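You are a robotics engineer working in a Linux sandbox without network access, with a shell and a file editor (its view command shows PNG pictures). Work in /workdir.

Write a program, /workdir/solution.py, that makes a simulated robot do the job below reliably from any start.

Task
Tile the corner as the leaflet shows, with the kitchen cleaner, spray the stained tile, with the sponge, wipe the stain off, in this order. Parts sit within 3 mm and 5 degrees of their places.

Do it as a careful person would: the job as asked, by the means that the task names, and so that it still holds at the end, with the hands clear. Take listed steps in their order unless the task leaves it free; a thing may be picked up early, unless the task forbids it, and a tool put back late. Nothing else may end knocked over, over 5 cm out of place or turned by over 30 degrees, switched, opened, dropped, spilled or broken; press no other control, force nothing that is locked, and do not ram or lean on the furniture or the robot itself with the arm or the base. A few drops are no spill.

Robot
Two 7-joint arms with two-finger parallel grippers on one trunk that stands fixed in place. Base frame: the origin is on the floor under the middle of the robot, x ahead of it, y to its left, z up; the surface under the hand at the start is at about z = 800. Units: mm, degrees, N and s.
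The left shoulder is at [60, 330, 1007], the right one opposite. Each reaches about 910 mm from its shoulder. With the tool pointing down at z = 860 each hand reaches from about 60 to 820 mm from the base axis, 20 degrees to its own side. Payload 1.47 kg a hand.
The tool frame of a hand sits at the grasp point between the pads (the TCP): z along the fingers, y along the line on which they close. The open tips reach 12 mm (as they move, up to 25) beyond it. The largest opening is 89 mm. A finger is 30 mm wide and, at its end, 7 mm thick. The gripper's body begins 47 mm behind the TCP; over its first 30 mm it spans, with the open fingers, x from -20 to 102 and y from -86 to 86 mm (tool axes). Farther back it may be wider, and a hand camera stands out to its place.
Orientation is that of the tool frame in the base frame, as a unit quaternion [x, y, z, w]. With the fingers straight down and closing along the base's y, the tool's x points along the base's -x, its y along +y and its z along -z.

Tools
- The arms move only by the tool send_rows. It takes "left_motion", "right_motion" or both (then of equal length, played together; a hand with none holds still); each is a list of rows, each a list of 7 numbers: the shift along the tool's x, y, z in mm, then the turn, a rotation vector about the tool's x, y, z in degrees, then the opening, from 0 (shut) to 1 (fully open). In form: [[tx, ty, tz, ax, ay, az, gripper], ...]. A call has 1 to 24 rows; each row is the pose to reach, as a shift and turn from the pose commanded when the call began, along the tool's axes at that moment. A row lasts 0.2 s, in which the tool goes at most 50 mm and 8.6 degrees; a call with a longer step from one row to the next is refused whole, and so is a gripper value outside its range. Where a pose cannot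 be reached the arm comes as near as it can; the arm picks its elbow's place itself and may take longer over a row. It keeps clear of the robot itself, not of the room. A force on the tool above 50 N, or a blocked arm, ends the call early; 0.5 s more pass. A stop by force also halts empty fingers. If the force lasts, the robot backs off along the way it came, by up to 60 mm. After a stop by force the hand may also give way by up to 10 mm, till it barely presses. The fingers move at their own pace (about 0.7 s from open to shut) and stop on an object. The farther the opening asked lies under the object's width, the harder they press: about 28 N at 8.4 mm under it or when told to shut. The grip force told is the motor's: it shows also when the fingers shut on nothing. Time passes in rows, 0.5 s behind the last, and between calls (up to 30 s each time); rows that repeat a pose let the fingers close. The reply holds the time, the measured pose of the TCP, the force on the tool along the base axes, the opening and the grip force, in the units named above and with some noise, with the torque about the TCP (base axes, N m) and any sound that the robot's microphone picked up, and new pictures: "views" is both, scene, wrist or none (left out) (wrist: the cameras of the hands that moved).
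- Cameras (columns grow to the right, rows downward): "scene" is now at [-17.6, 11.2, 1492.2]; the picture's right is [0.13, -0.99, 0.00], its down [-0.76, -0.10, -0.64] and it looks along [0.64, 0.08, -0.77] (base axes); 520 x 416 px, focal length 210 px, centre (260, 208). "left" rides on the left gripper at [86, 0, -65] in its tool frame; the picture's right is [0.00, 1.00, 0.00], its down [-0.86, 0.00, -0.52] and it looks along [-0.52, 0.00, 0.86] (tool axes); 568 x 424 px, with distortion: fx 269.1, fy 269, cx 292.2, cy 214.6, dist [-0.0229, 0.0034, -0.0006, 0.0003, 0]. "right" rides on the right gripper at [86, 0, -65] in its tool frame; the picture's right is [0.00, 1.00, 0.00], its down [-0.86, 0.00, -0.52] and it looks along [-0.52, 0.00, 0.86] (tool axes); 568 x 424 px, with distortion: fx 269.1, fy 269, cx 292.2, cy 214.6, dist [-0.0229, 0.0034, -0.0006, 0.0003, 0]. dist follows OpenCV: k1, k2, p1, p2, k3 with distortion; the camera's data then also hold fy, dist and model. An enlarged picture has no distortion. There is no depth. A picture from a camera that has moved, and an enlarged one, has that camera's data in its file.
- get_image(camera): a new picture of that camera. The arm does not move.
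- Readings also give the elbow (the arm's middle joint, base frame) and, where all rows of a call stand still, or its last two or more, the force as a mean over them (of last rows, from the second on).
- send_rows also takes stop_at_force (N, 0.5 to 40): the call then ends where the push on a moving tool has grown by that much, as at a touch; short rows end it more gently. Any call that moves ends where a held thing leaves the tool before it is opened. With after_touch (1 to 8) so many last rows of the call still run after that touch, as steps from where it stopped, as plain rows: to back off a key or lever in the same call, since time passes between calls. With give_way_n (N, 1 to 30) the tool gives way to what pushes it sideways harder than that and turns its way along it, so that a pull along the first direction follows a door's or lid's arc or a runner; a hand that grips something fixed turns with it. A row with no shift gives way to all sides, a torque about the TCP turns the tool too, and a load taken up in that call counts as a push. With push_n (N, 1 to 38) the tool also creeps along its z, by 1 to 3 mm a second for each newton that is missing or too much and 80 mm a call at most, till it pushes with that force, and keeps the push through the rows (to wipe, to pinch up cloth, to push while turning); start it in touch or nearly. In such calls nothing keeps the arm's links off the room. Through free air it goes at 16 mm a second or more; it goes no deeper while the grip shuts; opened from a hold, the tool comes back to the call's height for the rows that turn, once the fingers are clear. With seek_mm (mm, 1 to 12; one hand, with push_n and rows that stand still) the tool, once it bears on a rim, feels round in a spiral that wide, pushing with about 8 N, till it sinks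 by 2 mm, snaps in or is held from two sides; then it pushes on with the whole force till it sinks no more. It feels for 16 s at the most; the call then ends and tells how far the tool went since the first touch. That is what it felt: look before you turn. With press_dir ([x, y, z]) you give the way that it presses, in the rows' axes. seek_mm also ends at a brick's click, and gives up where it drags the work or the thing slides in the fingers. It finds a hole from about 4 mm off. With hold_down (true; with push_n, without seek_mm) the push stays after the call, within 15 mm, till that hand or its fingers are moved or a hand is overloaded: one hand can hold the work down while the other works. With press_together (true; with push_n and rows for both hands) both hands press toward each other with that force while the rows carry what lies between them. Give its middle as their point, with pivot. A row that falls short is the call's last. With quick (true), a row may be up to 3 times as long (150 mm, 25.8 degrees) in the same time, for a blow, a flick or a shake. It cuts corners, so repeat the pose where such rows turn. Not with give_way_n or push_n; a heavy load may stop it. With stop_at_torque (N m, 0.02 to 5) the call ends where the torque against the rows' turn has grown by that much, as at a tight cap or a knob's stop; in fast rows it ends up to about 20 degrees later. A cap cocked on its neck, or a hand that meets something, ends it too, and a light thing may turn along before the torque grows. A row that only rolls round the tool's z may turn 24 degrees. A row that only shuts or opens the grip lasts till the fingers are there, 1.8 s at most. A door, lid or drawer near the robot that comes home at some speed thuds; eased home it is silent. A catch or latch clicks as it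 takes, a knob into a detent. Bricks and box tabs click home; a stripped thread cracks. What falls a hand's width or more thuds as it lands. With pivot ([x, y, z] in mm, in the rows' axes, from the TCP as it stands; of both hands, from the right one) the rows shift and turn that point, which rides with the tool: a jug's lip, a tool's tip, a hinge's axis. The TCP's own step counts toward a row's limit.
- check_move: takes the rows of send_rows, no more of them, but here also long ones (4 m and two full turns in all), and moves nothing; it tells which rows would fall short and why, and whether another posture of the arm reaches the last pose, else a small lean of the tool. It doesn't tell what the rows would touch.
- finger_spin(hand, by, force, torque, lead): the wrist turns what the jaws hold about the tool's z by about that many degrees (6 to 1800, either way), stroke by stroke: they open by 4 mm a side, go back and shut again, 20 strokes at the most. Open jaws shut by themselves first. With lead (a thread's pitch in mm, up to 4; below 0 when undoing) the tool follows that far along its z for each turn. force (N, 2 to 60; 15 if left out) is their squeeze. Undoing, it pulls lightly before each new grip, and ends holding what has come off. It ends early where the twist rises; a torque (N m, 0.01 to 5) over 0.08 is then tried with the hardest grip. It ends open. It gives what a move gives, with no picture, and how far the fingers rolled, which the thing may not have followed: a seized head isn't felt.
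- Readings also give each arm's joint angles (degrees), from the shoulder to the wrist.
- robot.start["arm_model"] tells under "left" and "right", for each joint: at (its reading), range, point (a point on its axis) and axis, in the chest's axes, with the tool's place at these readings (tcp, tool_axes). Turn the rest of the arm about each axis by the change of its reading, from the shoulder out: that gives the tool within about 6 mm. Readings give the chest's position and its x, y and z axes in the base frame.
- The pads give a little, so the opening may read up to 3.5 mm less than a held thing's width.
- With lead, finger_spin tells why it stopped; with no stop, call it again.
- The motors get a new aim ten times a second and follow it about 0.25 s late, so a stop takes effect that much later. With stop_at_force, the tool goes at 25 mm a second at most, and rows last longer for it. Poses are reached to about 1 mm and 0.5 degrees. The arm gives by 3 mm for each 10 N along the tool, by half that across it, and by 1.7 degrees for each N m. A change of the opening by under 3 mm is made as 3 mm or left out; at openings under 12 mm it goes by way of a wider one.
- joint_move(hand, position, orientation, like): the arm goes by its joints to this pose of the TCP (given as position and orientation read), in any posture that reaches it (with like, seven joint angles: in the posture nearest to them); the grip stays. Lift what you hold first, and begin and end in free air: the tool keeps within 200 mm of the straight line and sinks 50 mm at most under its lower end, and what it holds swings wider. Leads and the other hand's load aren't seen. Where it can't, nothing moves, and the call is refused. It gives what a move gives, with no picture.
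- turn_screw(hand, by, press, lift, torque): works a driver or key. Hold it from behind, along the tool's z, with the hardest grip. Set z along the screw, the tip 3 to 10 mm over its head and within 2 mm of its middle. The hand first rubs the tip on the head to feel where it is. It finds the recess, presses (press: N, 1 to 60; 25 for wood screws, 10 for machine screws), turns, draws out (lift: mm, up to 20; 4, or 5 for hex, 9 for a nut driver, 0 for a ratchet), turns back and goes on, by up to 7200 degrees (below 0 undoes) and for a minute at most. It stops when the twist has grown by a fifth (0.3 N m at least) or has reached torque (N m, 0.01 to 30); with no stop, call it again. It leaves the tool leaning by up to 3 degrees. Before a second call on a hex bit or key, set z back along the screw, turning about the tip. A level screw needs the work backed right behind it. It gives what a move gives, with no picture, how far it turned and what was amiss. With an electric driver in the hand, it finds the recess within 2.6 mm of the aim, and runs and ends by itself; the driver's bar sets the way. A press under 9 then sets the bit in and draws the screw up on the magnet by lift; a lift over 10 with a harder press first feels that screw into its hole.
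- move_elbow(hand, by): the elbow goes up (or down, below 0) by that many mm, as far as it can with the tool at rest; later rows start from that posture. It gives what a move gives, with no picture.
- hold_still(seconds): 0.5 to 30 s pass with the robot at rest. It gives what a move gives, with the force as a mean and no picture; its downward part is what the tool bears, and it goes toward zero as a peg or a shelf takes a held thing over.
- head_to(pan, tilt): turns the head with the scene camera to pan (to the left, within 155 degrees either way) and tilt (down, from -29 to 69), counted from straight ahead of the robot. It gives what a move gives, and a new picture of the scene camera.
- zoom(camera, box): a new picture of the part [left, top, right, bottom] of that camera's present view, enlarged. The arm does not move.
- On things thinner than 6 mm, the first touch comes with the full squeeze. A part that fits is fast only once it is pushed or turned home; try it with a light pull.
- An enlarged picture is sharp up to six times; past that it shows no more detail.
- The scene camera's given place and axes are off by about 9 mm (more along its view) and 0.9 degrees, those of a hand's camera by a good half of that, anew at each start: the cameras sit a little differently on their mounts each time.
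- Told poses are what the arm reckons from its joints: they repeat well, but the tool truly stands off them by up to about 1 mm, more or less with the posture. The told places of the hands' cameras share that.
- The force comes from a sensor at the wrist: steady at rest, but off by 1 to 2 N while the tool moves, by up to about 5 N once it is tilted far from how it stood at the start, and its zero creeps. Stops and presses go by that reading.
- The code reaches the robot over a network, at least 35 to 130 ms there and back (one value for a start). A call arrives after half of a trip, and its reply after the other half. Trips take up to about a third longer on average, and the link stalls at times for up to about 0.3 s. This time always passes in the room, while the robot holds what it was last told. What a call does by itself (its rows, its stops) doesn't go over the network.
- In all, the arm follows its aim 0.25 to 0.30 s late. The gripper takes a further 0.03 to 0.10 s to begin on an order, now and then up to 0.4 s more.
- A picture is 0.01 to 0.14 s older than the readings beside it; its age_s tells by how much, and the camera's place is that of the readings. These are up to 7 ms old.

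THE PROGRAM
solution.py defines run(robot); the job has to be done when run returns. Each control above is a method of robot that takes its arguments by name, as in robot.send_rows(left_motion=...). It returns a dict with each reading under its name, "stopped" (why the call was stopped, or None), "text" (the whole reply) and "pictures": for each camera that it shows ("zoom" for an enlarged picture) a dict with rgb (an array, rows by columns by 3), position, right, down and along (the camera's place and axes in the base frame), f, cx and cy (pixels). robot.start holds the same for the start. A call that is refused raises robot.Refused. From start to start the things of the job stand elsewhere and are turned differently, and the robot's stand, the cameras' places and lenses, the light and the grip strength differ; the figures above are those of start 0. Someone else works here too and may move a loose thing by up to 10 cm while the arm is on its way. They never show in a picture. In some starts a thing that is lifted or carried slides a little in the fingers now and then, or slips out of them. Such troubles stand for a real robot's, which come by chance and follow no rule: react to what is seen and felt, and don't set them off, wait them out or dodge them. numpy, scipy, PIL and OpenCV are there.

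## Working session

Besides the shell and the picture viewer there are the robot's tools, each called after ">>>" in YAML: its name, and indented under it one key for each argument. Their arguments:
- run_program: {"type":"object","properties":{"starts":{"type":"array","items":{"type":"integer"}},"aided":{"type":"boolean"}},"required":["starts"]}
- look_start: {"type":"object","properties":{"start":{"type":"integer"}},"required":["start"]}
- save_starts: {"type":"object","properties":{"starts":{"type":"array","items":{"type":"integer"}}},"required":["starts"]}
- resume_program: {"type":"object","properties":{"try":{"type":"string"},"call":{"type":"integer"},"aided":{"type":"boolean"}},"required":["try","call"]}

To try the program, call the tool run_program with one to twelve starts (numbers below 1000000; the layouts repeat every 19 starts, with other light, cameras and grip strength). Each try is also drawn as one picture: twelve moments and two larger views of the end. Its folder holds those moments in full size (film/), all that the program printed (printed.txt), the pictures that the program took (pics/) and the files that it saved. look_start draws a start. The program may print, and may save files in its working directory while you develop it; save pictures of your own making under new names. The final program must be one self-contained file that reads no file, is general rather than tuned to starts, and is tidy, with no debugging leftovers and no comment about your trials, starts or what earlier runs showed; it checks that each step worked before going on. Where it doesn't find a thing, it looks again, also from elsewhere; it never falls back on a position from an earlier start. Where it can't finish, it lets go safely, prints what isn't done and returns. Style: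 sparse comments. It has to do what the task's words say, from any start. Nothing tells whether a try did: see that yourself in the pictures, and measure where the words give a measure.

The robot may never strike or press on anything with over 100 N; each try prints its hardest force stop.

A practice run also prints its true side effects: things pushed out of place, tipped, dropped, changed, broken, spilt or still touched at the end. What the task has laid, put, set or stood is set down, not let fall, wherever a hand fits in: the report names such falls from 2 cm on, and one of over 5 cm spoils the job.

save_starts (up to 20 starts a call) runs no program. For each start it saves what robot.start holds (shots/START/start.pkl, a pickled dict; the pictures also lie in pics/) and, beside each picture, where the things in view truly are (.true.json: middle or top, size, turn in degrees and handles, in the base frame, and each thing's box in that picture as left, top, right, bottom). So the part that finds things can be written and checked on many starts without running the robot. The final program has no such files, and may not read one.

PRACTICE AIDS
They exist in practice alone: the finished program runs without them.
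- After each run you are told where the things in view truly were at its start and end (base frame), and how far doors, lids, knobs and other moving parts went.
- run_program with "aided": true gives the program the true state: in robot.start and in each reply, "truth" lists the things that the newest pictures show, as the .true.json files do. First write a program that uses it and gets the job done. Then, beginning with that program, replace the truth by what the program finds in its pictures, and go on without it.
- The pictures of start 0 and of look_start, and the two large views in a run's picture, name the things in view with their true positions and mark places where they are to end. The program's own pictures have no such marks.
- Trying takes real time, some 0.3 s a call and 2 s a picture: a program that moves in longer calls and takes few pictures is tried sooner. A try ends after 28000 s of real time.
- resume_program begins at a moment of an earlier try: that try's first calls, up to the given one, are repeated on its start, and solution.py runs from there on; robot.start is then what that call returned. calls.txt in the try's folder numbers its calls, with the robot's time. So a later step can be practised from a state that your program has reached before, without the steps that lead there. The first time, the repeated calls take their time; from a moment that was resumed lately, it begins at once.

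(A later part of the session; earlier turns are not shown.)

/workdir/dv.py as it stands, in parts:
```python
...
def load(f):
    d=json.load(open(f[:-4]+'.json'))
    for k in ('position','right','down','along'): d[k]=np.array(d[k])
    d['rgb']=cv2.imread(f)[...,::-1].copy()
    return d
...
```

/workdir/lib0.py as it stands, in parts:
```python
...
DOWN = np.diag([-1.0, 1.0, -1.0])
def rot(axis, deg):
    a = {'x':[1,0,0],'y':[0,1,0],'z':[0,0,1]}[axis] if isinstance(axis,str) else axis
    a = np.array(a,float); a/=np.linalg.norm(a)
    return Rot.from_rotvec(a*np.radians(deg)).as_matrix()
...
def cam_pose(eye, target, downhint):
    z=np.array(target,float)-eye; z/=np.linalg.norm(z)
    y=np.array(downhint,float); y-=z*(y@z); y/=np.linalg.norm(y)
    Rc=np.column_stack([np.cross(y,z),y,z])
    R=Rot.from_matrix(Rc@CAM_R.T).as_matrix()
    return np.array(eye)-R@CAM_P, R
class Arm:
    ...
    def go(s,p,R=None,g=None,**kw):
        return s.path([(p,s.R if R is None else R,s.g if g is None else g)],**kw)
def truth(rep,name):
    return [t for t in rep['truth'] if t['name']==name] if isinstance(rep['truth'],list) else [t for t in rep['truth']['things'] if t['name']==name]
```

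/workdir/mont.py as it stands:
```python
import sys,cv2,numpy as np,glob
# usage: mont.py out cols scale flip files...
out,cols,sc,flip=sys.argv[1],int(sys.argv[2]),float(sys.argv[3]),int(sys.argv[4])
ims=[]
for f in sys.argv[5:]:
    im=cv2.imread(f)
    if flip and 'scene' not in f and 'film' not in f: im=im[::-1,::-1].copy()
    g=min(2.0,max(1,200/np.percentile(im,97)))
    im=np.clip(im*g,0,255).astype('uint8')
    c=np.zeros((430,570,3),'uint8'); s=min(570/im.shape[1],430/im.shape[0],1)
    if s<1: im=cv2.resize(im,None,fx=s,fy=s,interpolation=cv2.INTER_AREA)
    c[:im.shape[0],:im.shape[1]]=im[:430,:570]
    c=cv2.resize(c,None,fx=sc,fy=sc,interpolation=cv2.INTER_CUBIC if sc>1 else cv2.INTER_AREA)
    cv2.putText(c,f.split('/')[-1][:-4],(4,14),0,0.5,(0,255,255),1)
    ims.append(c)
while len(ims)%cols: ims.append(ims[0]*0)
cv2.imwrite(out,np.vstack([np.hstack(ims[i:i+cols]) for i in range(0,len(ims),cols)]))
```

```bash
cd /workdir; cat runs/006*/printed.txt
```

```text
STOP right stopped in row 10 (right hand): the force on the tool changed by as much as was asked; the commanded pose now lies on the row's line, as far along as the tool got
floor 0 [400.6 -71.1 859.4] 0.0 tip [400.65 -71.25 835.18] [-0.1 -0.3  0.6] 9.0
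clock: 9.0
left_position: [329.8, 330.1, 1150.1]
left_orientation: [0.0, 1.0, 0.0, 0.0]
left_ft_force: [0.0, 0.2, 0.0]
left_moment: [-0.04, 0.0, -0.01]
left_width: 88.9
left_finger_force: 0.1
left_joint angles: [27.8, -39.5, -16.0, 118.7, -10.2, 99.5, -166.3]
left_elbow: [-63.9, 411.1, 1265.0]
right_position: [400.6, -71.1, 859.4]
right_orientation: [0.0, 1.0, -0.003, 0.001]
right_ft_force: [-0.1, -0.3, 0.6]
right_moment: [-0.01, 0.02, 0.01]
right_width: 0.0
right_finger_force: 22.9
right_joint angles: [81.0, 1.6, -43.7, 134.8, 1.2, 44.1, -143.6]
right_elbow: [103.0, -289.9, 1299.1]
right joints allow a turn about the tool's z of: [320.0, -30.0]
chest position: [0.0, 0.1, 1007.1]
chest axes: [[1.0, 0.0, 0.0], [0.0, 1.0, 0.0], [0.0, 0.0, 1.0]]
stopped in row 10 (right hand): the force on the tool changed by as much as was asked; the commanded pose now lies on the row's line, as far along as the tool got
clock: 10.2
left_position: [329.8, 330.1, 1150.1]
left_orientation: [0.0, 1.0, 0.0, 0.0]
left_ft_force: [0.0, 0.3, 0.0]
left_mean force: [-0.02, 0.27, -0.06]
left_moment: [-0.04, 0.01, -0.01]
left_width: 88.9
left_finger_force: 0.2
left_joint angles: [27.8, -39.5, -16.0, 118.7, -10.2, 99.5, -166.3]
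left_elbow: [-63.9, 411.1, 1265.0]
right_position: [400.6, -71.0, 859.4]
right_orientation: [0.0, 1.0, -0.003, 0.001]
right_ft_force: [0.0, -0.2, 0.4]
right_mean force: [0.02, -0.17, 0.43]
right_moment: [0.01, 0.02, 0.01]
right_width: 0.0
right_finger_force: 22.9
right_joint angles: [81.0, 1.6, -43.7, 134.8, 1.2, 44.1, -143.6]
right_elbow: [103.0, -289.9, 1299.1]
right joints allow a turn about the tool's z of: [320.0, -30.0]
chest position: [0.0, 0.1, 1007.1]
chest axes: [[1.0, 0.0, 0.0], [0.0, 1.0, 0.0], [0.0, 0.0, 1.0]]
STOP right stopped in row 7 (right hand): the force on the tool changed by as much as was asked; the commanded pose now lies on the row's line, as far along as the tool got
floor 36 [400.  -67.1 863.9] 36.1 tip [399.9  -67.1  839.69] [ 0.1 -0.5  0. ] 15.3
STOP right stopped in row 11 (right hand): the force on the tool changed by as much as was asked; the commanded pose now lies on the row's line, as far along as the tool got
floor 55 [401.2 -41.8 857.2] 54.7 tip [401.24 -41.89 835.4 ] [ 0.  -0.6  0.5] 21.1
STOP right stopped in row 17 (right hand): the force on the tool changed by as much as was asked; the commanded pose now lies on the row's line, as far along as the tool got
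floor 89 [400.5 -41.8 847.6] 88.9 tip [400.45 -41.87 835.6 ] [ 0.1 -0.8  1. ] 27.4
STOP right stopped in row 8 (right hand): the force on the tool changed by as much as was asked; the commanded pose now lies on the row's line, as far along as the tool got
rib [400.5 -42.8 864.2] 0.0 tip [400.45 -42.9  839.98] [ 0.  -0.2  0.3] 32.3
STOP right stopped in row 9 (right hand): the force on the tool changed by as much as was asked; the commanded pose now lies on the row's line, as far along as the tool got
walltop [474.3 -42.2 960.6] 0.0 tip [474.4  -42.35 936.38] [-0.1 -0.2  0.5] 38.0
[156.8, -86.7, -75.5, 117.4, -80.2, 101.7, -174.0]
STOP right stopped in row 4 (right hand): the arm was blocked (forearm on something outside); the commanded pose is now the measured one
wall 42 0 [397.6  11.8 871.5] 42.2 tip [397.97  11.56 847.89] [ 0.1 -0.4  0. ] 47.1
[155.9, -83.7, -75.0, 127.1, -90.4, 101.7, -167.5]
STOP right stopped in row 9 (right hand): the force on the tool changed by as much as was asked; the commanded pose now lies on the row's line, as far along as the tool got
wall 42 15 [415.7  15.7 876.5] 42.2 tip [421.82  15.66 853.7 ] [-0.4 -0.6  0.9] 52.5
[155.8, -80.1, -75.8, 133.1, -96.9, 101.8, -162.9]
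STOP right stopped in row 13 (right hand): the force on the tool changed by as much as was asked; the commanded pose now lies on the row's line, as far along as the tool got
wall 42 25 [430.8  14.9 879.1] 42.2 tip [440.81  14.83 857.72] [-1.2 -0.4 -0.1] 58.4
[156.4, -76.5, -77.1, 136.7, -101.0, 101.9, -158.1]
STOP right stopped in row 14 (right hand): the force on the tool changed by as much as was asked; the commanded pose now lies on the row's line, as far along as the tool got
wall 42 32 [431.2  15.2 879.9] 42.2 tip [443.78  15.03 859.92] [-0.8 -0.6  0.3] 64.4
[154.8, -82.1, -76.4, 127.9, -90.1, 99.0, -167.5]
STOP right stopped in row 12 (right hand): the force on the tool changed by as much as was asked; the commanded pose now lies on the row's line, as far along as the tool got
wall 0 15 [429.6  14.8 871.1] 0.0 tip [435.95  14.89 847.73] [-0.2 -0.1  0. ] 70.2
[156.3, -85.9, -76.4, 117.6, -79.8, 100.1, -174.8]
STOP right stopped in row 3 (right hand): the arm was blocked (forearm on something outside); the commanded pose is now the measured one
wall 61 0 [391.9  14.9 867.9] 61.2 tip [391.9   14.9  847.37] [-0.9 -0.7  0.3] 74.2
err [-0.3  0.4  0.7]
[0.3, 0, 0] [ 0.1 -0.2 -0.4] [-0.2  0.2  0.3]
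[0.3, 0, 0] [ 0.7  0.7 -0.1] [0.5 0.9 0.2]
[0.3, 0, 0] [ 0.  -0.1  0.1] [0.5 0.8 0.3]
[-0.3, 0, 0] [ 0.   0.  -0.1] [0.5 0.8 0.2]
[-0.3, 0, 0] [0.  0.  0.1] [0.5 0.8 0.3]
[-0.3, 0, 0] [-1.  -0.5 -0.2] [-0.5  0.3  0.1]
[0, 0.3, 0] [0. 0. 0.] [-0.5  0.3  0.1]
[0, 0.3, 0] [0. 0. 0.] [-0.5  0.3  0.1]
[0, -0.3, 0] [0. 0. 0.] [-0.5  0.3  0.1]
[0, -0.3, 0] [ 0.   0.  -0.1] [-0.5  0.3  0. ]
[0, 0, 0] [0.  0.  0.1] [-0.5  0.3  0.1]
[0, 0, -1] [ 0.2  0.  -0.8] [-0.3  0.3 -0.7]
[0, 0, 1] [0.  0.1 1. ] [-0.3  0.4  0.3]
```

```bash
cd /workdir; cat > ex.py <<'EOF'
np.set_printoptions(precision=1,suppress=True)
def run(robot):
    R=Arm(robot,'right'); L=Arm(robot,'left')
    L.go([330,330,1150],DOWN)
    C=np.array(truth(robot.start,'kitchen cleaner')[0]['centre'])
    def look(A,eye,tg,hint,zooms=()):
        p,Q=cam_pose(np.array(eye,float),tg,hint)
        A.go(p,Q)
        rep=robot.get_image(camera=A.side); print(p.round(),A.p,A.rep[A.side+'_joint angles'])
        for b in zooms: robot.zoom(camera=A.side,box=b)
        print([t for t in rep['truth'] if 'cleaner' in t['name']])
    c=[[234,170,350,256]]
    H=C+[0,0,95]
    R.go([400,-300,1200])
    look(R,H+[-330,0,60],H,[0,0,1],c+[[140,140,440,364]])
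    look(R,H+[-300,200,60],H,[0,0,1],c)
    look(R,H+[-200,280,100],H,[0,0,1],c)
    look(R,H+[-240,0,240],H,[0,0,1],c)
    look(R,H+[-280,-150,150],H,[0,0,1],c)
    look(R,H+[-330,60,100],C+[0,0,-20],[0,0,1],[[170,110,420,296]])
EOF
cat lib0.py ex.py > solution.py
```

```text
(no output)
```

>>> run_program:
  starts: [13]
  aided: true

```text
start 13: the program ran to its end; ended at 17 s after 21 calls; force stops 0; side effects: none; picture: runs/007_start13/film.png
truly, at the start (base frame, mm): white floor tile middle [285.0, 235.0, 824.0], turned 0.0 degrees; white floor tile middle [258.0, 105.0, 824.0], turned -90.0 degrees; white floor tile middle [258.0, -189.0, 824.0], turned -90.0 degrees; white floor tile middle [258.0, -336.0, 824.0], turned -90.0 degrees; grey floor tile middle [432.0, 215.0, 824.0], turned 0.0 degrees; grey floor tile middle [432.0, 285.0, 824.0], turned 0.0 degrees; grey floor tile middle [258.0, -42.0, 824.0], turned -90.0 degrees; skirting tile middle [479.0, -336.0, 863.0], turned -90.0 degrees; stained tile middle [335.0, -336.0, 863.0], turned -90.0 degrees; skirting tile middle [383.0, -336.0, 863.0], turned -90.0 degrees; skirting tile middle [431.0, -336.0, 863.0], turned -90.0 degrees; kitchen cleaner middle [768.0, -386.0, 935.0], turned -78.0 degrees; sponge middle [623.0, -355.0, 816.0]; corner panel middle [406.0, -40.0, 873.0], turned -90.0 degrees; tiling board middle [355.0, -60.0, 816.0], turned -90.0 degrees; tiling leaflet middle [420.0, -675.0, 933.0], turned -110.0 degrees
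truly, at the end (base frame, mm): white floor tile middle [285.0, 235.0, 824.0], turned 0.0 degrees; white floor tile middle [258.0, 105.0, 824.0], turned -90.0 degrees; white floor tile middle [258.0, -189.0, 824.0], turned -90.0 degrees; white floor tile middle [258.0, -336.0, 824.0], turned -90.0 degrees; grey floor tile middle [432.0, 215.0, 824.0], turned 0.0 degrees; grey floor tile middle [432.0, 285.0, 824.0], turned 0.0 degrees; grey floor tile middle [258.0, -42.0, 824.0], turned -90.0 degrees; skirting tile middle [479.0, -336.0, 863.0], turned -90.0 degrees; stained tile middle [335.0, -336.0, 863.0], turned -90.0 degrees; skirting tile middle [383.0, -336.0, 863.0], turned -90.0 degrees; skirting tile middle [431.0, -336.0, 863.0], turned -90.0 degrees; kitchen cleaner middle [768.0, -386.0, 935.0], turned -78.0 degrees; sponge middle [623.0, -355.0, 816.0]; kitchen cleaner trigger middle [761.0, -350.0, 1025.0], turned to -0.0 degrees (shut 0.0, open 20.0); spray head middle [721.0, -78.0, 945.0], turned -97.0 degrees; nail brush middle [650.0, -490.0, 817.0], turned -20.0 degrees
truly, parts that move: kitchen cleaner trigger turns from 0 (shut) to 20 (open) degrees: -0 at the start, -0 to -0 on the way, -0 at the end; soap dispenser pump slides from 0 (shut) to 13 (open) mm: -0 at the start, -0 to -0 on the way, -0 at the end; blue nozzle turns from 0 (shut) to 90 (open) degrees: 0 at the start, 0 to 0 on the way, 0 at the end
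[[759.0, -343.0, 1020.0]], 'moves': 'turns', 'axis': [-0.98, -0.2, 0.0], 'pivot': [761.0, -354.0, 1048.0], 'now': -0.0, 'shut_open': [0.0, 20.0]}]
[ 556. -244. 1113.] [ 553.8 -252.5 1113.8] [-107.3, -115.4, 35.3, 123.4, 91.3, 98.9, 175.1]
[{'name': 'kitchen cleaner', 'centre': [768.0, -386.0, 935.0], 'size': [111.0, 58.0, 270.0], 'yaw': -78.0, 'tilt': 0, 'foot_top_z': [800.0, 1070.0]}, {'name': 'kitchen cleaner trigger', 'centre': [761.0, -350.0, 1025.0], 'handles': [[759.0, -343.0, 1020.0]], 'moves': 'turns', 'axis': [-0.98, -0.2, 0.0], 'pivot': [761.0, -354.0, 1048.0], 'now': -0.0, 'shut_open': [0.0, 20.0]}]
[ 630. -193. 1141.] [ 556.  -253.2 1113.7] [-108.8, -116.0, 34.3, 123.1, 92.3, 100.0, 175.2]
[{'name': 'kitchen cleaner', 'centre': [768.0, -386.0, 935.0], 'size': [111.0, 58.0, 270.0], 'yaw': -78.0, 'tilt': 0, 'foot_top_z': [800.0, 1070.0]}, {'name': 'kitchen cleaner trigger', 'centre': [761.0, -350.0, 1025.0], 'handles': [[759.0, -343.0, 1020.0]], 'moves': 'turns', 'axis': [-0.98, -0.2, 0.0], 'pivot': [761.0, -354.0, 1048.0], 'now': -0.0, 'shut_open': [0.0, 20.0]}]
[ 627. -386. 1228.] [ 626.9 -386.1 1227. ] [-150.6, -52.9, 61.8, 50.0, 82.0, 121.5, 148.8]
[{'name': 'kitchen cleaner', 'centre': [768.0, -386.0, 935.0], 'size': [111.0, 58.0, 270.0], 'yaw': -78.0, 'tilt': 0, 'foot_top_z': [800.0, 1070.0]}, {'name': 'kitchen cleaner trigger', 'centre': [761.0, -350.0, 1025.0], 'handles': [[759.0, -343.0, 1020.0]], 'moves': 'turns', 'axis': [-0.98, -0.2, 0.0], 'pivot': [761.0, -354.0, 1048.0], 'now': -0.0, 'shut_open': [0.0, 20.0]}]
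[ 583. -485. 1174.] [ 583.5 -485.3 1172.8] [-141.4, -54.8, 60.9, 91.6, 87.5, 113.0, 95.7]
[{'name': 'kitchen cleaner', 'centre': [768.0, -386.0, 935.0], 'size': [111.0, 58.0, 270.0], 'yaw': -78.0, 'tilt': 0, 'foot_top_z': [800.0, 1070.0]}, {'name': 'kitchen cleaner trigger', 'centre': [761.0, -350.0, 1025.0], 'handles': [[759.0, -343.0, 1020.0]], 'moves': 'turns', 'axis': [-0.98, -0.2, 0.0], 'pivot': [761.0, -354.0, 1048.0], 'now': -0.0, 'shut_open': [0.0, 20.0]}]
[ 542. -345. 1110.] [ 542.1 -344.6 1111.2] [-113.5, -84.5, 45.0, 115.0, 82.2, 107.8, 140.1]
[{'name': 'kitchen cleaner', 'centre': [768.0, -386.0, 935.0], 'size': [111.0, 58.0, 270.0], 'yaw': -78.0, 'tilt': 0, 'foot_top_z': [800.0, 1070.0]}, {'name': 'kitchen cleaner trigger', 'centre': [761.0, -350.0, 1025.0], 'handles': [[759.0, -343.0, 1020.0]], 'moves': 'turns', 'axis': [-0.98, -0.2, 0.0], 'pivot': [761.0, -354.0, 1048.0], 'now': -0.0, 'shut_open': [0.0, 20.0]}]
```

```bash
cd /workdir; d=runs/007_start13/pics; python3 mont.py v/a.png 3 1.0 1 $(ls $d/*zoom.png) $(ls $d/*right.png | sed -n '2p;7p')
```

```text
(no output)
```

View /workdir/v/a.png

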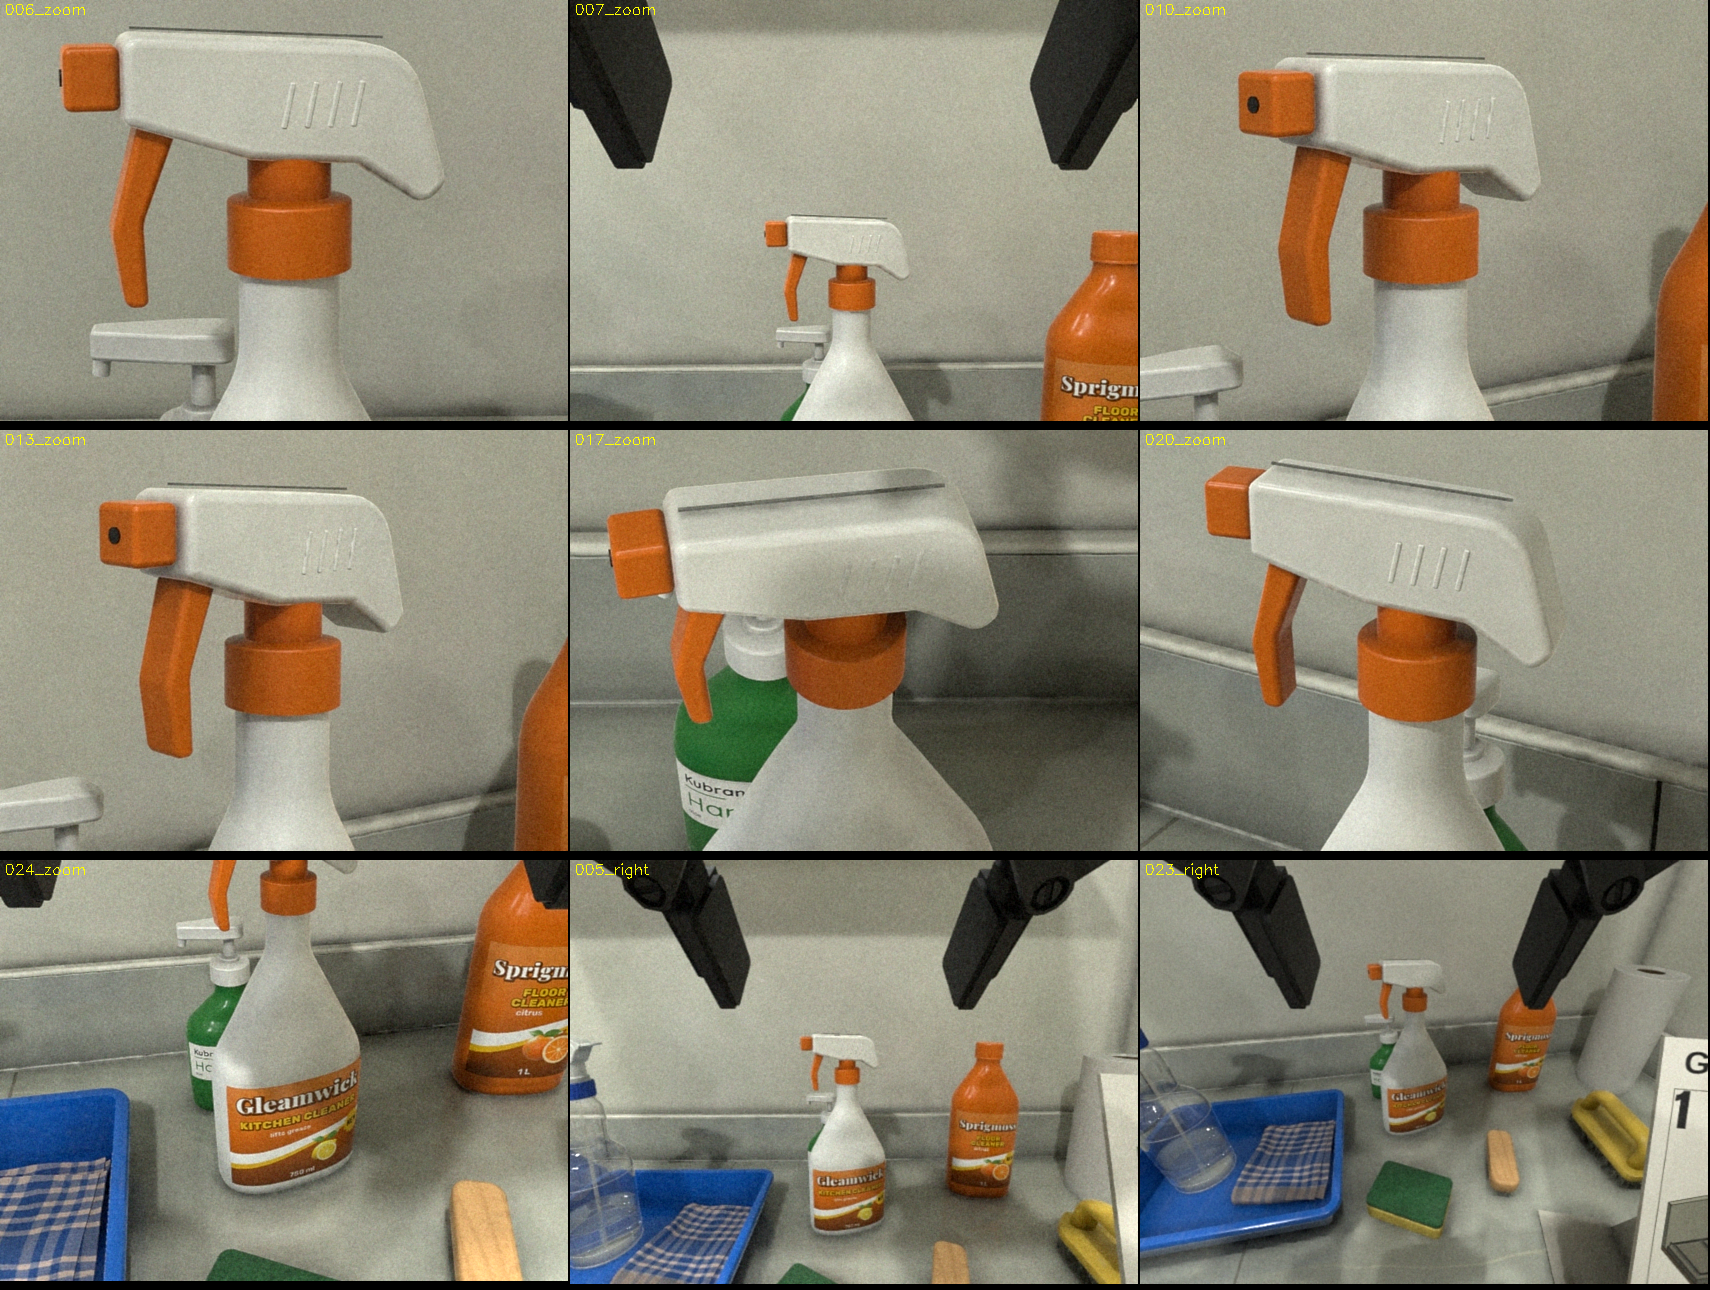

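```bash
cd /workdir; cat > kin.py <<'EOF'
import numpy as np,pickle
from scipy.spatial.transform import Rotation as Rot
def axrot(a,t):
    K=np.array([[0,-a[2],a[1]],[a[2],0,-a[0]],[-a[1],a[0],0]])
    return np.eye(3)+np.sin(t)*K+(1-np.cos(t))*K@K
class Kin:
    def __init__(s,start,side):
        m=start['arm_model'][side]; C=np.array(start['chest axes']).T; o=np.array(start['chest position'])
        s.q0=np.array(m['at']); s.lim=np.array(m['range']); s.pt=np.array(m['point'])@C.T+o
        s.ax=np.array(m['axis'])@C.T; s.ax/=np.linalg.norm(s.ax,axis=1)[:,None]
        s.tcp=C@m['tcp']+o; s.R=Rot.from_matrix(C@np.array(m['tool_axes']).T).as_matrix()
    def fk(s,q):
        R=np.eye(3); t=np.zeros(3); P=[];A=[]
        for p,a,d in zip(s.pt,s.ax,np.radians(q-s.q0)):
            P.append(R@p+t); A.append(R@a); M=axrot(a,d); t=t+R@(p-M@p); R=R@M
        return R@s.tcp+t,R@s.R,np.array(P),np.array(A)
    def ik(s,p,R,q,it=60):
        q=np.array(q,float)
        for _ in range(it):
            t,Q,P,A=s.fk(q)
            e=np.r_[p-t,200*Rot.from_matrix(R@Q.T).as_rotvec()]
            if np.linalg.norm(e)<.3: return q
            J=np.hstack([np.cross(A,t-P),200*A]).T
            d=np.degrees(J.T@np.linalg.solve(J@J.T+100*np.eye(6),e))
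            q=np.clip(q+d*min(1,20/abs(d).max()),s.lim[:,0]+4,s.lim[:,1]-4)
        return None
EOF
cat > t.py <<'EOF'
from kin import *
from lib0 import *
import json
np.set_printoptions(precision=0,suppress=True,linewidth=200)
st=pickle.load(open('shots/0/start.pkl','rb'))
K=Kin(st,'right')
print(K.fk(np.array([156.8, -86.7, -75.5, 117.4, -80.2, 101.7, -174.0]))[::2])
print(K.fk(np.array([-107.3, -115.4, 35.3, 123.4, 91.3, 98.9, 175.1]))[::2])
print(K.fk(np.zeros(7))[::2])
def side(head,pitch):  # camera on top
    return rot('z',head)@rot('y',pitch)@np.array([[0,0,1],[0,-1,0],[1,0,0.]])
for C in [(886,-303),(858,-205),(841,-432),(768,-386),(779,-246)]:
  for pitch in (0,20,35):
    out=[]
    for h in range(-90,91,10):
        R=side(h,pitch); p=np.array([*C,1012.])-R[:,2]*8
        q=None
        for seed in ([0,30,0,60,0,-30,0],[20,40,-20,50,60,30,0],[20,40,-20,50,-60,30,60],[10,40,-10,40,0,-60,0]):
            q=K.ik(p,R,seed)
            if q is not None: break
        if q is not None: out.append(h)
        if q is not None and h==0: q0=q
    print(C,pitch,out,q0)
EOF
python3 t.py
```

```text
(array([384.,  15., 869.]), array([[  60., -330., 1007.],
       [  60., -330., 1007.],
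       [ 329., -445., 1024.],
       [ 348., -398., 1037.],
       [ 392.,  -59., 1117.],
       [ 392.,  -59., 1117.],
       [ 384.,   16., 1019.]]))
(array([ 554., -253., 1114.]), array([[  60., -330., 1007.],
       [  60., -330., 1007.],
       [ 139.,  -77.,  881.],
       [ 173.,  -69.,  920.],
       [ 355., -122., 1215.],
       [ 355., -122., 1215.],
       [ 456., -192., 1210.]]))
(array([ -41., -330., 1889.]), array([[  60., -330., 1007.],
       [  60., -330., 1007.],
       [  60., -330., 1300.],
       [ 112., -330., 1300.],
       [  35., -330., 1642.],
       [  35., -330., 1642.],
       [ -41., -330., 1740.]]))
(886, -303) 0 [-50, -40, -30, -20, -10, 0, 10, 20, 30, 40, 50] [  3.  57.  -0.  78.   4. -45.  -3.]
(886, -303) 20 [-50, -40, -30, -20, -10, 0, 10, 20, 30, 40, 50] [  5.  45.  -3.  83.   8. -18.  -5.]
(886, -303) 35 [-40, -30, -20, -10, 0, 10, 20, 30, 40, 50] [ 8. 43. -8. 76. 10.  7. -4.]
(858, -205) 0 [-50, -40, -30, -20, -10, 0, 10, 20, 30, 40, 50, 60, 70] [ 15.  55.  -1.  82.  20. -48. -13.]
(858, -205) 20 [-50, -40, -30, -20, -10, 0, 10, 20, 30, 40, 50, 60] [ 24.  44. -12.  85.  38. -19. -23.]
(858, -205) 35 [-40, -30, -20, -10, 0, 10, 20, 30, 40, 50, 60] [ 40.  46. -39.  79.  45.  11. -16.]
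(841, -432) 0 [-70, -60, -50, -40, -30, -20, -10, 0, 10, 20, 30, 40, 50] [-12.  51.   0.  89. -16. -51.  10.]
(841, -432) 20 [-70, -60, -50, -40, -30, -20, -10, 0, 10, 20, 30, 40, 50] [-19.  39.   7.  93. -30. -23.  19.]
(841, -432) 35 [-60, -50, -40, -30, -20, -10, 0, 10, 20, 30, 40, 50] [-36.  40.  33.  86. -41.   6.  18.]
(768, -386) 0 [-80, -70, -60, -50, -40, -30, -20, -10, 0, 10, 20, 30, 40, 50, 60, 70] [ -7.  39.  -1. 112.  -9. -62.   5.]
(768, -386) 20 [-80, -70, -60, -50, -40, -30, -20, -10, 0, 10, 20, 30, 40, 50, 60, 70] [ -9.  26.   1. 116. -16. -32.  10.]
(768, -386) 35 [-80, -70, -60, -50, -40, -30, -20, -10, 0, 10, 20, 30, 40, 50, 60, 70] [-28.  22.  21. 109. -33.  -5.  22.]
(779, -246) 0 [-70, -60, -50, -40, -30, -20, -10, 0, 10, 20, 30, 40, 50, 60, 70, 80] [ 10.  41.   1. 108.  13. -60.  -7.]
(779, -246) 20 [-70, -60, -50, -40, -30, -20, -10, 0, 10, 20, 30, 40, 50, 60, 70, 80] [ 14.  28.  -2. 111.  23. -31. -15.]
(779, -246) 35 [-70, -60, -50, -40, -30, -20, -10, 0, 10, 20, 30, 40, 50, 60, 70, 80] [ 40.  28. -32. 103.  47.  -1. -28.]
```

```bash
cd /workdir; cat > lib1.py <<'EOF'
import numpy as np, cv2, pickle
from scipy.spatial.transform import Rotation as Rot
np.set_printoptions(precision=1,suppress=True,linewidth=160)
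DOWN = np.diag([-1.0, 1.0, -1.0])
X,Y,Z=np.eye(3)
def V(*a): return np.array(a,float)
def rot(axis, deg):
    a=np.array(axis,float); return Rot.from_rotvec(a/np.linalg.norm(a)*np.radians(deg)).as_matrix()
def side(head,pitch):
    return rot(Z,head)@rot(Y,pitch)@np.array([[0,0,1],[0,-1,0],[1,0,0.]])
CAM_P = np.array([86.,0,-65])
CAM_R = np.array([[0,1,0],[-0.857,0,-0.515],[-0.515,0,0.857]]).T
def cam_pose(eye, target, downhint):
    z=np.array(target,float)-eye; z/=np.linalg.norm(z)
    y=np.array(downhint,float); y-=z*(y@z); y/=np.linalg.norm(y)
    R=Rot.from_matrix(np.column_stack([np.cross(y,z),y,z])@CAM_R.T).as_matrix()
    return np.array(eye)-R@CAM_P, R
def tip(w): return np.sqrt(55**2-(35.465-(88.9-w)/2)**2)-30.2
def axrot(a,t):
    K=np.array([[0,-a[2],a[1]],[a[2],0,-a[0]],[-a[1],a[0],0]])
    return np.eye(3)+np.sin(t)*K+(1-np.cos(t))*K@K
class Kin:
    def __init__(s,start,side):
        m=start['arm_model'][side]; C=np.array(start['chest axes']).T; o=np.array(start['chest position'])
        s.q0=np.array(m['at']); s.lim=np.array(m['range']); s.pt=np.array(m['point'])@C.T+o
        s.ax=np.array(m['axis'])@C.T; s.ax/=np.linalg.norm(s.ax,axis=1)[:,None]
        s.tcp=C@m['tcp']+o; s.R=Rot.from_matrix(C@np.array(m['tool_axes']).T).as_matrix()
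    def fk(s,q):
        R=np.eye(3); t=np.zeros(3); P=[];A=[]
        for p,a,d in zip(s.pt,s.ax,np.radians(q-s.q0)):
            P.append(R@p+t); A.append(R@a); M=axrot(a,d); t=t+R@(p-M@p); R=R@M
        return R@s.tcp+t,R@s.R,np.array(P),np.array(A)
    def ik(s,p,R,q,it=60):
        q=np.array(q,float)
        for _ in range(it):
            t,Q,P,A=s.fk(q)
            e=np.r_[p-t,200*Rot.from_matrix(R@Q.T).as_rotvec()]
            if np.linalg.norm(e)<.3: return q
            J=np.hstack([np.cross(A,t-P),200*A]).T
            d=np.degrees(J.T@np.linalg.solve(J@J.T+100*np.eye(6),e))
            q=np.clip(q+d*min(1,20/abs(d).max()),s.lim[:,0]+4,s.lim[:,1]-4)
        return None
class Arm:
    def __init__(s, robot, side):
        s.r=robot; s.side=side; s.take(robot.start); s.g=s.w
        s.k=Kin(robot.start,side) if 'arm_model' in robot.start else None
    def take(s, rep):
        s.rep=rep
        s.p=np.array(rep[s.side+'_position']); s.R=Rot.from_quat(rep[s.side+'_orientation']).as_matrix()
        s.w=rep[s.side+'_width']; s.f=np.array(rep[s.side+'_ft_force']); s.q=np.array(rep[s.side+'_joint angles']); s.m=np.array(rep[s.side+'_moment'])
        return rep
    def rows(s, way, step=40, astep=7):
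        rows=[]; p,R=s.p,s.R
        for q,Q,g in way:
            q=np.array(q,float)
            rv=Rot.from_matrix(R.T@Q).as_rotvec()
            n=max(1,int(np.ceil(max(np.linalg.norm(q-p)/step,np.degrees(np.linalg.norm(rv))/astep))))
            for i in range(1,n+1):
                rows.append((p+(q-p)*i/n, R@Rot.from_rotvec(rv*i/n).as_matrix(), g))
            p,R=q,Q
        return rows
    def rel(s, rows):
        return [[*map(float,s.R.T@(p-s.p)),*map(float,Rot.from_matrix(s.R.T@R).as_rotvec(degrees=True)),float(np.clip(g/89,0,1))] for p,R,g in rows]
    def path(s, way, step=40, astep=7, views='none', **kw):
        rows=s.rows(way,step,astep)
        while rows:
            part,rows=rows[:24],rows[24:]
            rep=s.r.send_rows(**{s.side+'_motion':s.rel(part)},views=views if not rows else 'none',**kw)
            s.take(rep); s.g=part[-1][2]
            if rep['stopped']:
                if 'as much as was asked' not in rep['stopped']: print('STOP',s.side,rep['stopped'])
                break
        return rep
    def go(s,p,R=None,g=None,**kw):
        return s.path([(p,s.R if R is None else R,s.g if g is None else g)],**kw)
    def settle(s,p,R,tol=.4,n=3):
        for i in range(n):
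            s.go(p,R)
            if np.linalg.norm(s.p-p)<tol: break
    def grip(s,g):
        s.g=g; return s.take(s.r.send_rows(**{s.side+'_motion':[[0,0,0,0,0,0,float(np.clip(g/89,0,1))]]},views='none'))
    def touch(s,d,f=3,step=1.5):
        d=np.array(d,float); rep=s.go(s.p+d,step=max(step,np.linalg.norm(d)/23.9),stop_at_force=f); return bool(rep['stopped'])
    def jump(s,p,R,seed):
        q=s.k.ik(p,R,seed); 
        return s.take(s.r.joint_move(hand=s.side,position=list(map(float,p)),orientation=list(map(float,Rot.from_matrix(R).as_quat())),like=list(map(float,q))))
    def say(s,t=''): print(t,s.side,s.p,'w',s.w,'f',s.f,'m',s.m.round(2).tolist(),'q',s.q.round().astype(int).tolist(),s.rep['clock'])
def truth(rep,name):
    return [t for t in rep['truth'] if t['name']==name]
def extra(rep):
    return [l for l in rep['text'].split('\n') if not l.startswith(('left','right','chest','clock','head'))]
EOF
cat > ex.py <<'EOF'
def run(robot):
    R=Arm(robot,'right'); L=Arm(robot,'left')
    L.go([330,330,1150],DOWN)
    t=truth(robot.start,'kitchen cleaner')[0]
    a=t['yaw']+180; n=rot(Z,a)@X
    C=np.array(t['centre'])-2.7*n; C[2]=1016
    Q=side(a,15)
    R.jump(C-Q[:,2]*220+Z*60,Q,[0,30,0,90,0,-30,0]); R.say('jump')
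    R.go(C-Q[:,2]*100,Q,60); R.settle(C-Q[:,2]*5,Q); R.say('at')
    robot.get_image(camera='right')
    R.take(robot.hold_still(seconds=1)); R.say('before')
    R.grip(0); R.say('grip')
    R.go(R.p+Z*60,step=15); R.take(robot.hold_still(seconds=1)); R.say('lift')
    R.go(V(620,-380,1250),Q,step=25); R.say('up')
    P=V(480,-200,1280)
    R.go(P,side(0,15),step=25); R.say()
    for b in (0,15,30,45,0):
        R.go(P,side(0,15+b),astep=4); R.take(robot.hold_still(seconds=2)); R.say(b)
        rep=robot.get_image(camera='scene'); print(truth(rep,'kitchen cleaner'))
        rep=robot.get_image(camera='right'); print(truth(rep,'kitchen cleaner'))
EOF
cat lib1.py ex.py > solution.py
```

```text
(no output)
```

>>> run_program:
  starts: [10]
  aided: true

```text
start 10: the program ran to its end; ended at 45 s after 33 calls; force stops 0; side effects: none; picture: runs/008_start10/film.png
truly, at the start (base frame, mm): white floor tile middle [285.0, 285.0, 824.0], turned 0.0 degrees; white floor tile middle [258.0, 155.0, 824.0], turned -90.0 degrees; white floor tile middle [258.0, -139.0, 824.0], turned -90.0 degrees; white floor tile middle [258.0, -286.0, 824.0], turned -90.0 degrees; grey floor tile middle [432.0, 265.0, 824.0], turned 0.0 degrees; grey floor tile middle [432.0, 335.0, 824.0], turned 0.0 degrees; grey floor tile middle [258.0, 8.0, 824.0], turned -90.0 degrees; skirting tile middle [479.0, -286.0, 863.0], turned -90.0 degrees; stained tile middle [335.0, -286.0, 863.0], turned -90.0 degrees; skirting tile middle [383.0, -286.0, 863.0], turned -90.0 degrees; skirting tile middle [431.0, -286.0, 863.0], turned -90.0 degrees; kitchen cleaner middle [841.0, -432.0, 935.0], turned 151.0 degrees; sponge middle [655.0, -316.0, 816.0]; corner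 panel middle [406.0, 10.0, 873.0], turned -90.0 degrees; tiling board middle [355.0, -10.0, 816.0], turned -90.0 degrees; blue nozzle middle [728.0, 23.0, 1068.0], turned to 0.0 degrees (shut 0.0, open 90.0)
truly, at the end (base frame, mm): white floor tile middle [285.0, 285.0, 824.0], turned 0.0 degrees; white floor tile middle [258.0, 155.0, 824.0], turned -90.0 degrees; white floor tile middle [258.0, -139.0, 824.0], turned -90.0 degrees; white floor tile middle [258.0, -286.0, 824.0], turned -90.0 degrees; grey floor tile middle [432.0, 265.0, 824.0], turned 0.0 degrees; grey floor tile middle [432.0, 335.0, 824.0], turned 0.0 degrees; grey floor tile middle [258.0, 8.0, 824.0], turned -90.0 degrees; skirting tile middle [479.0, -286.0, 863.0], turned -90.0 degrees; stained tile middle [335.0, -286.0, 863.0], turned -90.0 degrees; skirting tile middle [383.0, -286.0, 863.0], turned -90.0 degrees; skirting tile middle [431.0, -286.0, 863.0], turned -90.0 degrees; kitchen cleaner middle [504.0, -201.0, 1197.0], turned -180.0 degrees; sponge middle [655.0, -316.0, 816.0]; spray head middle [721.0, -28.0, 945.0], turned -97.0 degrees; blue nozzle middle [728.0, 23.0, 1068.0], turned to 0.0 degrees (shut 0.0, open 90.0); blue trigger middle [728.0, 24.0, 1032.0], turned to -0.0 degrees (shut 0.0, open 30.0)
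truly, parts that move: blue nozzle turns from 0 (shut) to 90 (open) degrees: 0 at the start, 0 to 0 on the way, 0 at the end; soap dispenser pump slides from 0 (shut) to 13 (open) mm: -0 at the start, -0 to -0 on the way, -0 at the end; kitchen cleaner trigger turns from 0 (shut) to 20 (open) degrees: -0 at the start, -0 to -0 on the way, -0 at the end; blue trigger turns from 0 (shut) to 30 (open) degrees: -0 at the start, -0 to -0 on the way, -0 at the end
ft right [ 834.6 -427.8 1077.1] w 32.3 f [ 0.1 -0.1 -8.1] m [-0.03, 0.0, 0.08] q [16, 50, -16, 58, 103, -30, -82] 16.6
up right [ 620.3 -381.3 1250.1] w 32.3 f [ 0.  -0.1 -7.9] m [-0.02, 0.02, 0.09] q [39, 1, -21, 99, 101, -46, -90] 20.5
 right [ 479.8 -199.8 1280.1] w 32.3 f [ 0.8 -0.6 -8.1] m [-0.01, -0.04, 0.16] q [55, -24, -5, 117, 104, -52, -97] 23.1
0 right [ 480.6 -199.6 1279.7] w 32.3 f [ 0.2 -0.2 -7.8] m [-0.03, 0.03, 0.11] q [55, -24, -5, 116, 105, -52, -99] 26.4
[{'name': 'kitchen cleaner', 'centre': [487.0, -200.0, 1198.0], 'size': [111.0, 58.0, 270.0], 'yaw': 180.0, 'tilt': 1, 'foot_top_z': [1062.0, 1333.0]}]
[{'name': 'kitchen cleaner', 'centre': [487.0, -200.0, 1198.0], 'size': [111.0, 58.0, 270.0], 'yaw': 180.0, 'tilt': 1, 'foot_top_z': [1062.0, 1333.0]}]
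15 right [ 480.  -200.4 1281. ] w 32.3 f [ 0.2  0.  -7.9] m [-0.04, -0.19, 0.06] q [63, -16, -16, 95, 129, -60, -125] 30.9
[{'name': 'kitchen cleaner', 'centre': [467.0, -200.0, 1200.0], 'size': [111.0, 58.0, 270.0], 'yaw': -180.0, 'tilt': 14, 'foot_top_z': [1055.0, 1344.0]}]
[{'name': 'kitchen cleaner', 'centre': [467.0, -200.0, 1200.0], 'size': [111.0, 58.0, 270.0], 'yaw': -180.0, 'tilt': 14, 'foot_top_z': [1055.0, 1344.0]}]
30 right [ 480.6 -199.5 1280.2] w 32.3 f [ 0.  -0.1 -7.8] m [-0.03, -0.16, 0.06] q [63, 0, -33, 68, 158, -73, -151] 34.9
[{'name': 'kitchen cleaner', 'centre': [470.0, -199.0, 1197.0], 'size': [111.0, 58.0, 270.0], 'yaw': -179.0, 'tilt': 11, 'foot_top_z': [1054.0, 1340.0]}]
[{'name': 'kitchen cleaner', 'centre': [470.0, -199.0, 1197.0], 'size': [111.0, 58.0, 270.0], 'yaw': -179.0, 'tilt': 11, 'foot_top_z': [1054.0, 1340.0]}]
45 right [ 480.4 -200.2 1281.1] w 32.3 f [ 0.1 -0.1 -8. ] m [-0.02, -0.37, 0.04] q [31, 20, -15, 35, 176, -95, -164] 39.0
[{'name': 'kitchen cleaner', 'centre': [453.0, -200.0, 1202.0], 'size': [111.0, 58.0, 270.0], 'yaw': -179.0, 'tilt': 23, 'foot_top_z': [1056.0, 1348.0]}]
[{'name': 'kitchen cleaner', 'centre': [453.0, -200.0, 1202.0], 'size': [111.0, 58.0, 270.0], 'yaw': -179.0, 'tilt': 23, 'foot_top_z': [1056.0, 1348.0]}]
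0 right [ 478.9 -200.4 1277.1] w 32.3 f [ 0.1  0.  -7.7] m [-0.04, 0.29, 0.09] q [35, -24, 9, 116, 113, -45, -103] 44.4
[{'name': 'kitchen cleaner', 'centre': [505.0, -201.0, 1197.0], 'size': [111.0, 58.0, 270.0], 'yaw': -180.0, 'tilt': 14, 'foot_top_z': [1053.0, 1342.0]}]
[{'name': 'kitchen cleaner', 'centre': [504.0, -201.0, 1197.0], 'size': [111.0, 58.0, 270.0], 'yaw': -180.0, 'tilt': 14, 'foot_top_z': [1053.0, 1342.0]}]
```

```bash
cd /workdir; cat runs/008*/printed.txt
```

```text
jump right [ 653.  -327.8 1133.2] w 88.9 f [ 0.3 -0.2  0.2] m [-0.02, 0.01, 0.09] q [44, 14, -22, 110, 86, -46, -59] 5.8
at right [ 834.  -428.6 1016.9] w 60.0 f [0.1 0.  0. ] m [-0.04, -0.02, 0.07] q [25, 54, -29, 74, 81, -25, -46] 10.1
before right [ 833.9 -428.5 1016.7] w 60.0 f [ 0.2 -0.3 -0.1] m [-0.03, -0.03, 0.1] q [25, 54, -29, 74, 81, -25, -46] 11.7
grip right [ 834.8 -428.3 1016.3] w 32.3 f [0.6 0.  0. ] m [-0.02, -0.06, 0.04] q [25, 54, -29, 74, 81, -25, -46] 12.9
lift right [ 834.6 -427.8 1077.1] w 32.3 f [ 0.1 -0.1 -8.1] m [-0.03, 0.0, 0.08] q [16, 50, -16, 58, 103, -30, -82] 16.6
up right [ 620.3 -381.3 1250.1] w 32.3 f [ 0.  -0.1 -7.9] m [-0.02, 0.02, 0.09] q [39, 1, -21, 99, 101, -46, -90] 20.5
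 right [ 479.8 -199.8 1280.1] w 32.3 f [ 0.8 -0.6 -8.1] m [-0.01, -0.04, 0.16] q [55, -24, -5, 117, 104, -52, -97] 23.1
0 right [ 480.6 -199.6 1279.7] w 32.3 f [ 0.2 -0.2 -7.8] m [-0.03, 0.03, 0.11] q [55, -24, -5, 116, 105, -52, -99] 26.4
[{'name': 'kitchen cleaner', 'centre': [487.0, -200.0, 1198.0], 'size': [111.0, 58.0, 270.0], 'yaw': 180.0, 'tilt': 1, 'foot_top_z': [1062.0, 1333.0]}]
[{'name': 'kitchen cleaner', 'centre': [487.0, -200.0, 1198.0], 'size': [111.0, 58.0, 270.0], 'yaw': 180.0, 'tilt': 1, 'foot_top_z': [1062.0, 1333.0]}]
15 right [ 480.  -200.4 1281. ] w 32.3 f [ 0.2  0.  -7.9] m [-0.04, -0.19, 0.06] q [63, -16, -16, 95, 129, -60, -125] 30.9
[{'name': 'kitchen cleaner', 'centre': [467.0, -200.0, 1200.0], 'size': [111.0, 58.0, 270.0], 'yaw': -180.0, 'tilt': 14, 'foot_top_z': [1055.0, 1344.0]}]
[{'name': 'kitchen cleaner', 'centre': [467.0, -200.0, 1200.0], 'size': [111.0, 58.0, 270.0], 'yaw': -180.0, 'tilt': 14, 'foot_top_z': [1055.0, 1344.0]}]
30 right [ 480.6 -199.5 1280.2] w 32.3 f [ 0.  -0.1 -7.8] m [-0.03, -0.16, 0.06] q [63, 0, -33, 68, 158, -73, -151] 34.9
[{'name': 'kitchen cleaner', 'centre': [470.0, -199.0, 1197.0], 'size': [111.0, 58.0, 270.0], 'yaw': -179.0, 'tilt': 11, 'foot_top_z': [1054.0, 1340.0]}]
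[{'name': 'kitchen cleaner', 'centre': [470.0, -199.0, 1197.0], 'size': [111.0, 58.0, 270.0], 'yaw': -179.0, 'tilt': 11, 'foot_top_z': [1054.0, 1340.0]}]
45 right [ 480.4 -200.2 1281.1] w 32.3 f [ 0.1 -0.1 -8. ] m [-0.02, -0.37, 0.04] q [31, 20, -15, 35, 176, -95, -164] 39.0
[{'name': 'kitchen cleaner', 'centre': [453.0, -200.0, 1202.0], 'size': [111.0, 58.0, 270.0], 'yaw': -179.0, 'tilt': 23, 'foot_top_z': [1056.0, 1348.0]}]
[{'name': 'kitchen cleaner', 'centre': [453.0, -200.0, 1202.0], 'size': [111.0, 58.0, 270.0], 'yaw': -179.0, 'tilt': 23, 'foot_top_z': [1056.0, 1348.0]}]
0 right [ 478.9 -200.4 1277.1] w 32.3 f [ 0.1  0.  -7.7] m [-0.04, 0.29, 0.09] q [35, -24, 9, 116, 113, -45, -103] 44.4
[{'name': 'kitchen cleaner', 'centre': [505.0, -201.0, 1197.0], 'size': [111.0, 58.0, 270.0], 'yaw': -180.0, 'tilt': 14, 'foot_top_z': [1053.0, 1342.0]}]
[{'name': 'kitchen cleaner', 'centre': [504.0, -201.0, 1197.0], 'size': [111.0, 58.0, 270.0], 'yaw': -180.0, 'tilt': 14, 'foot_top_z': [1053.0, 1342.0]}]
```

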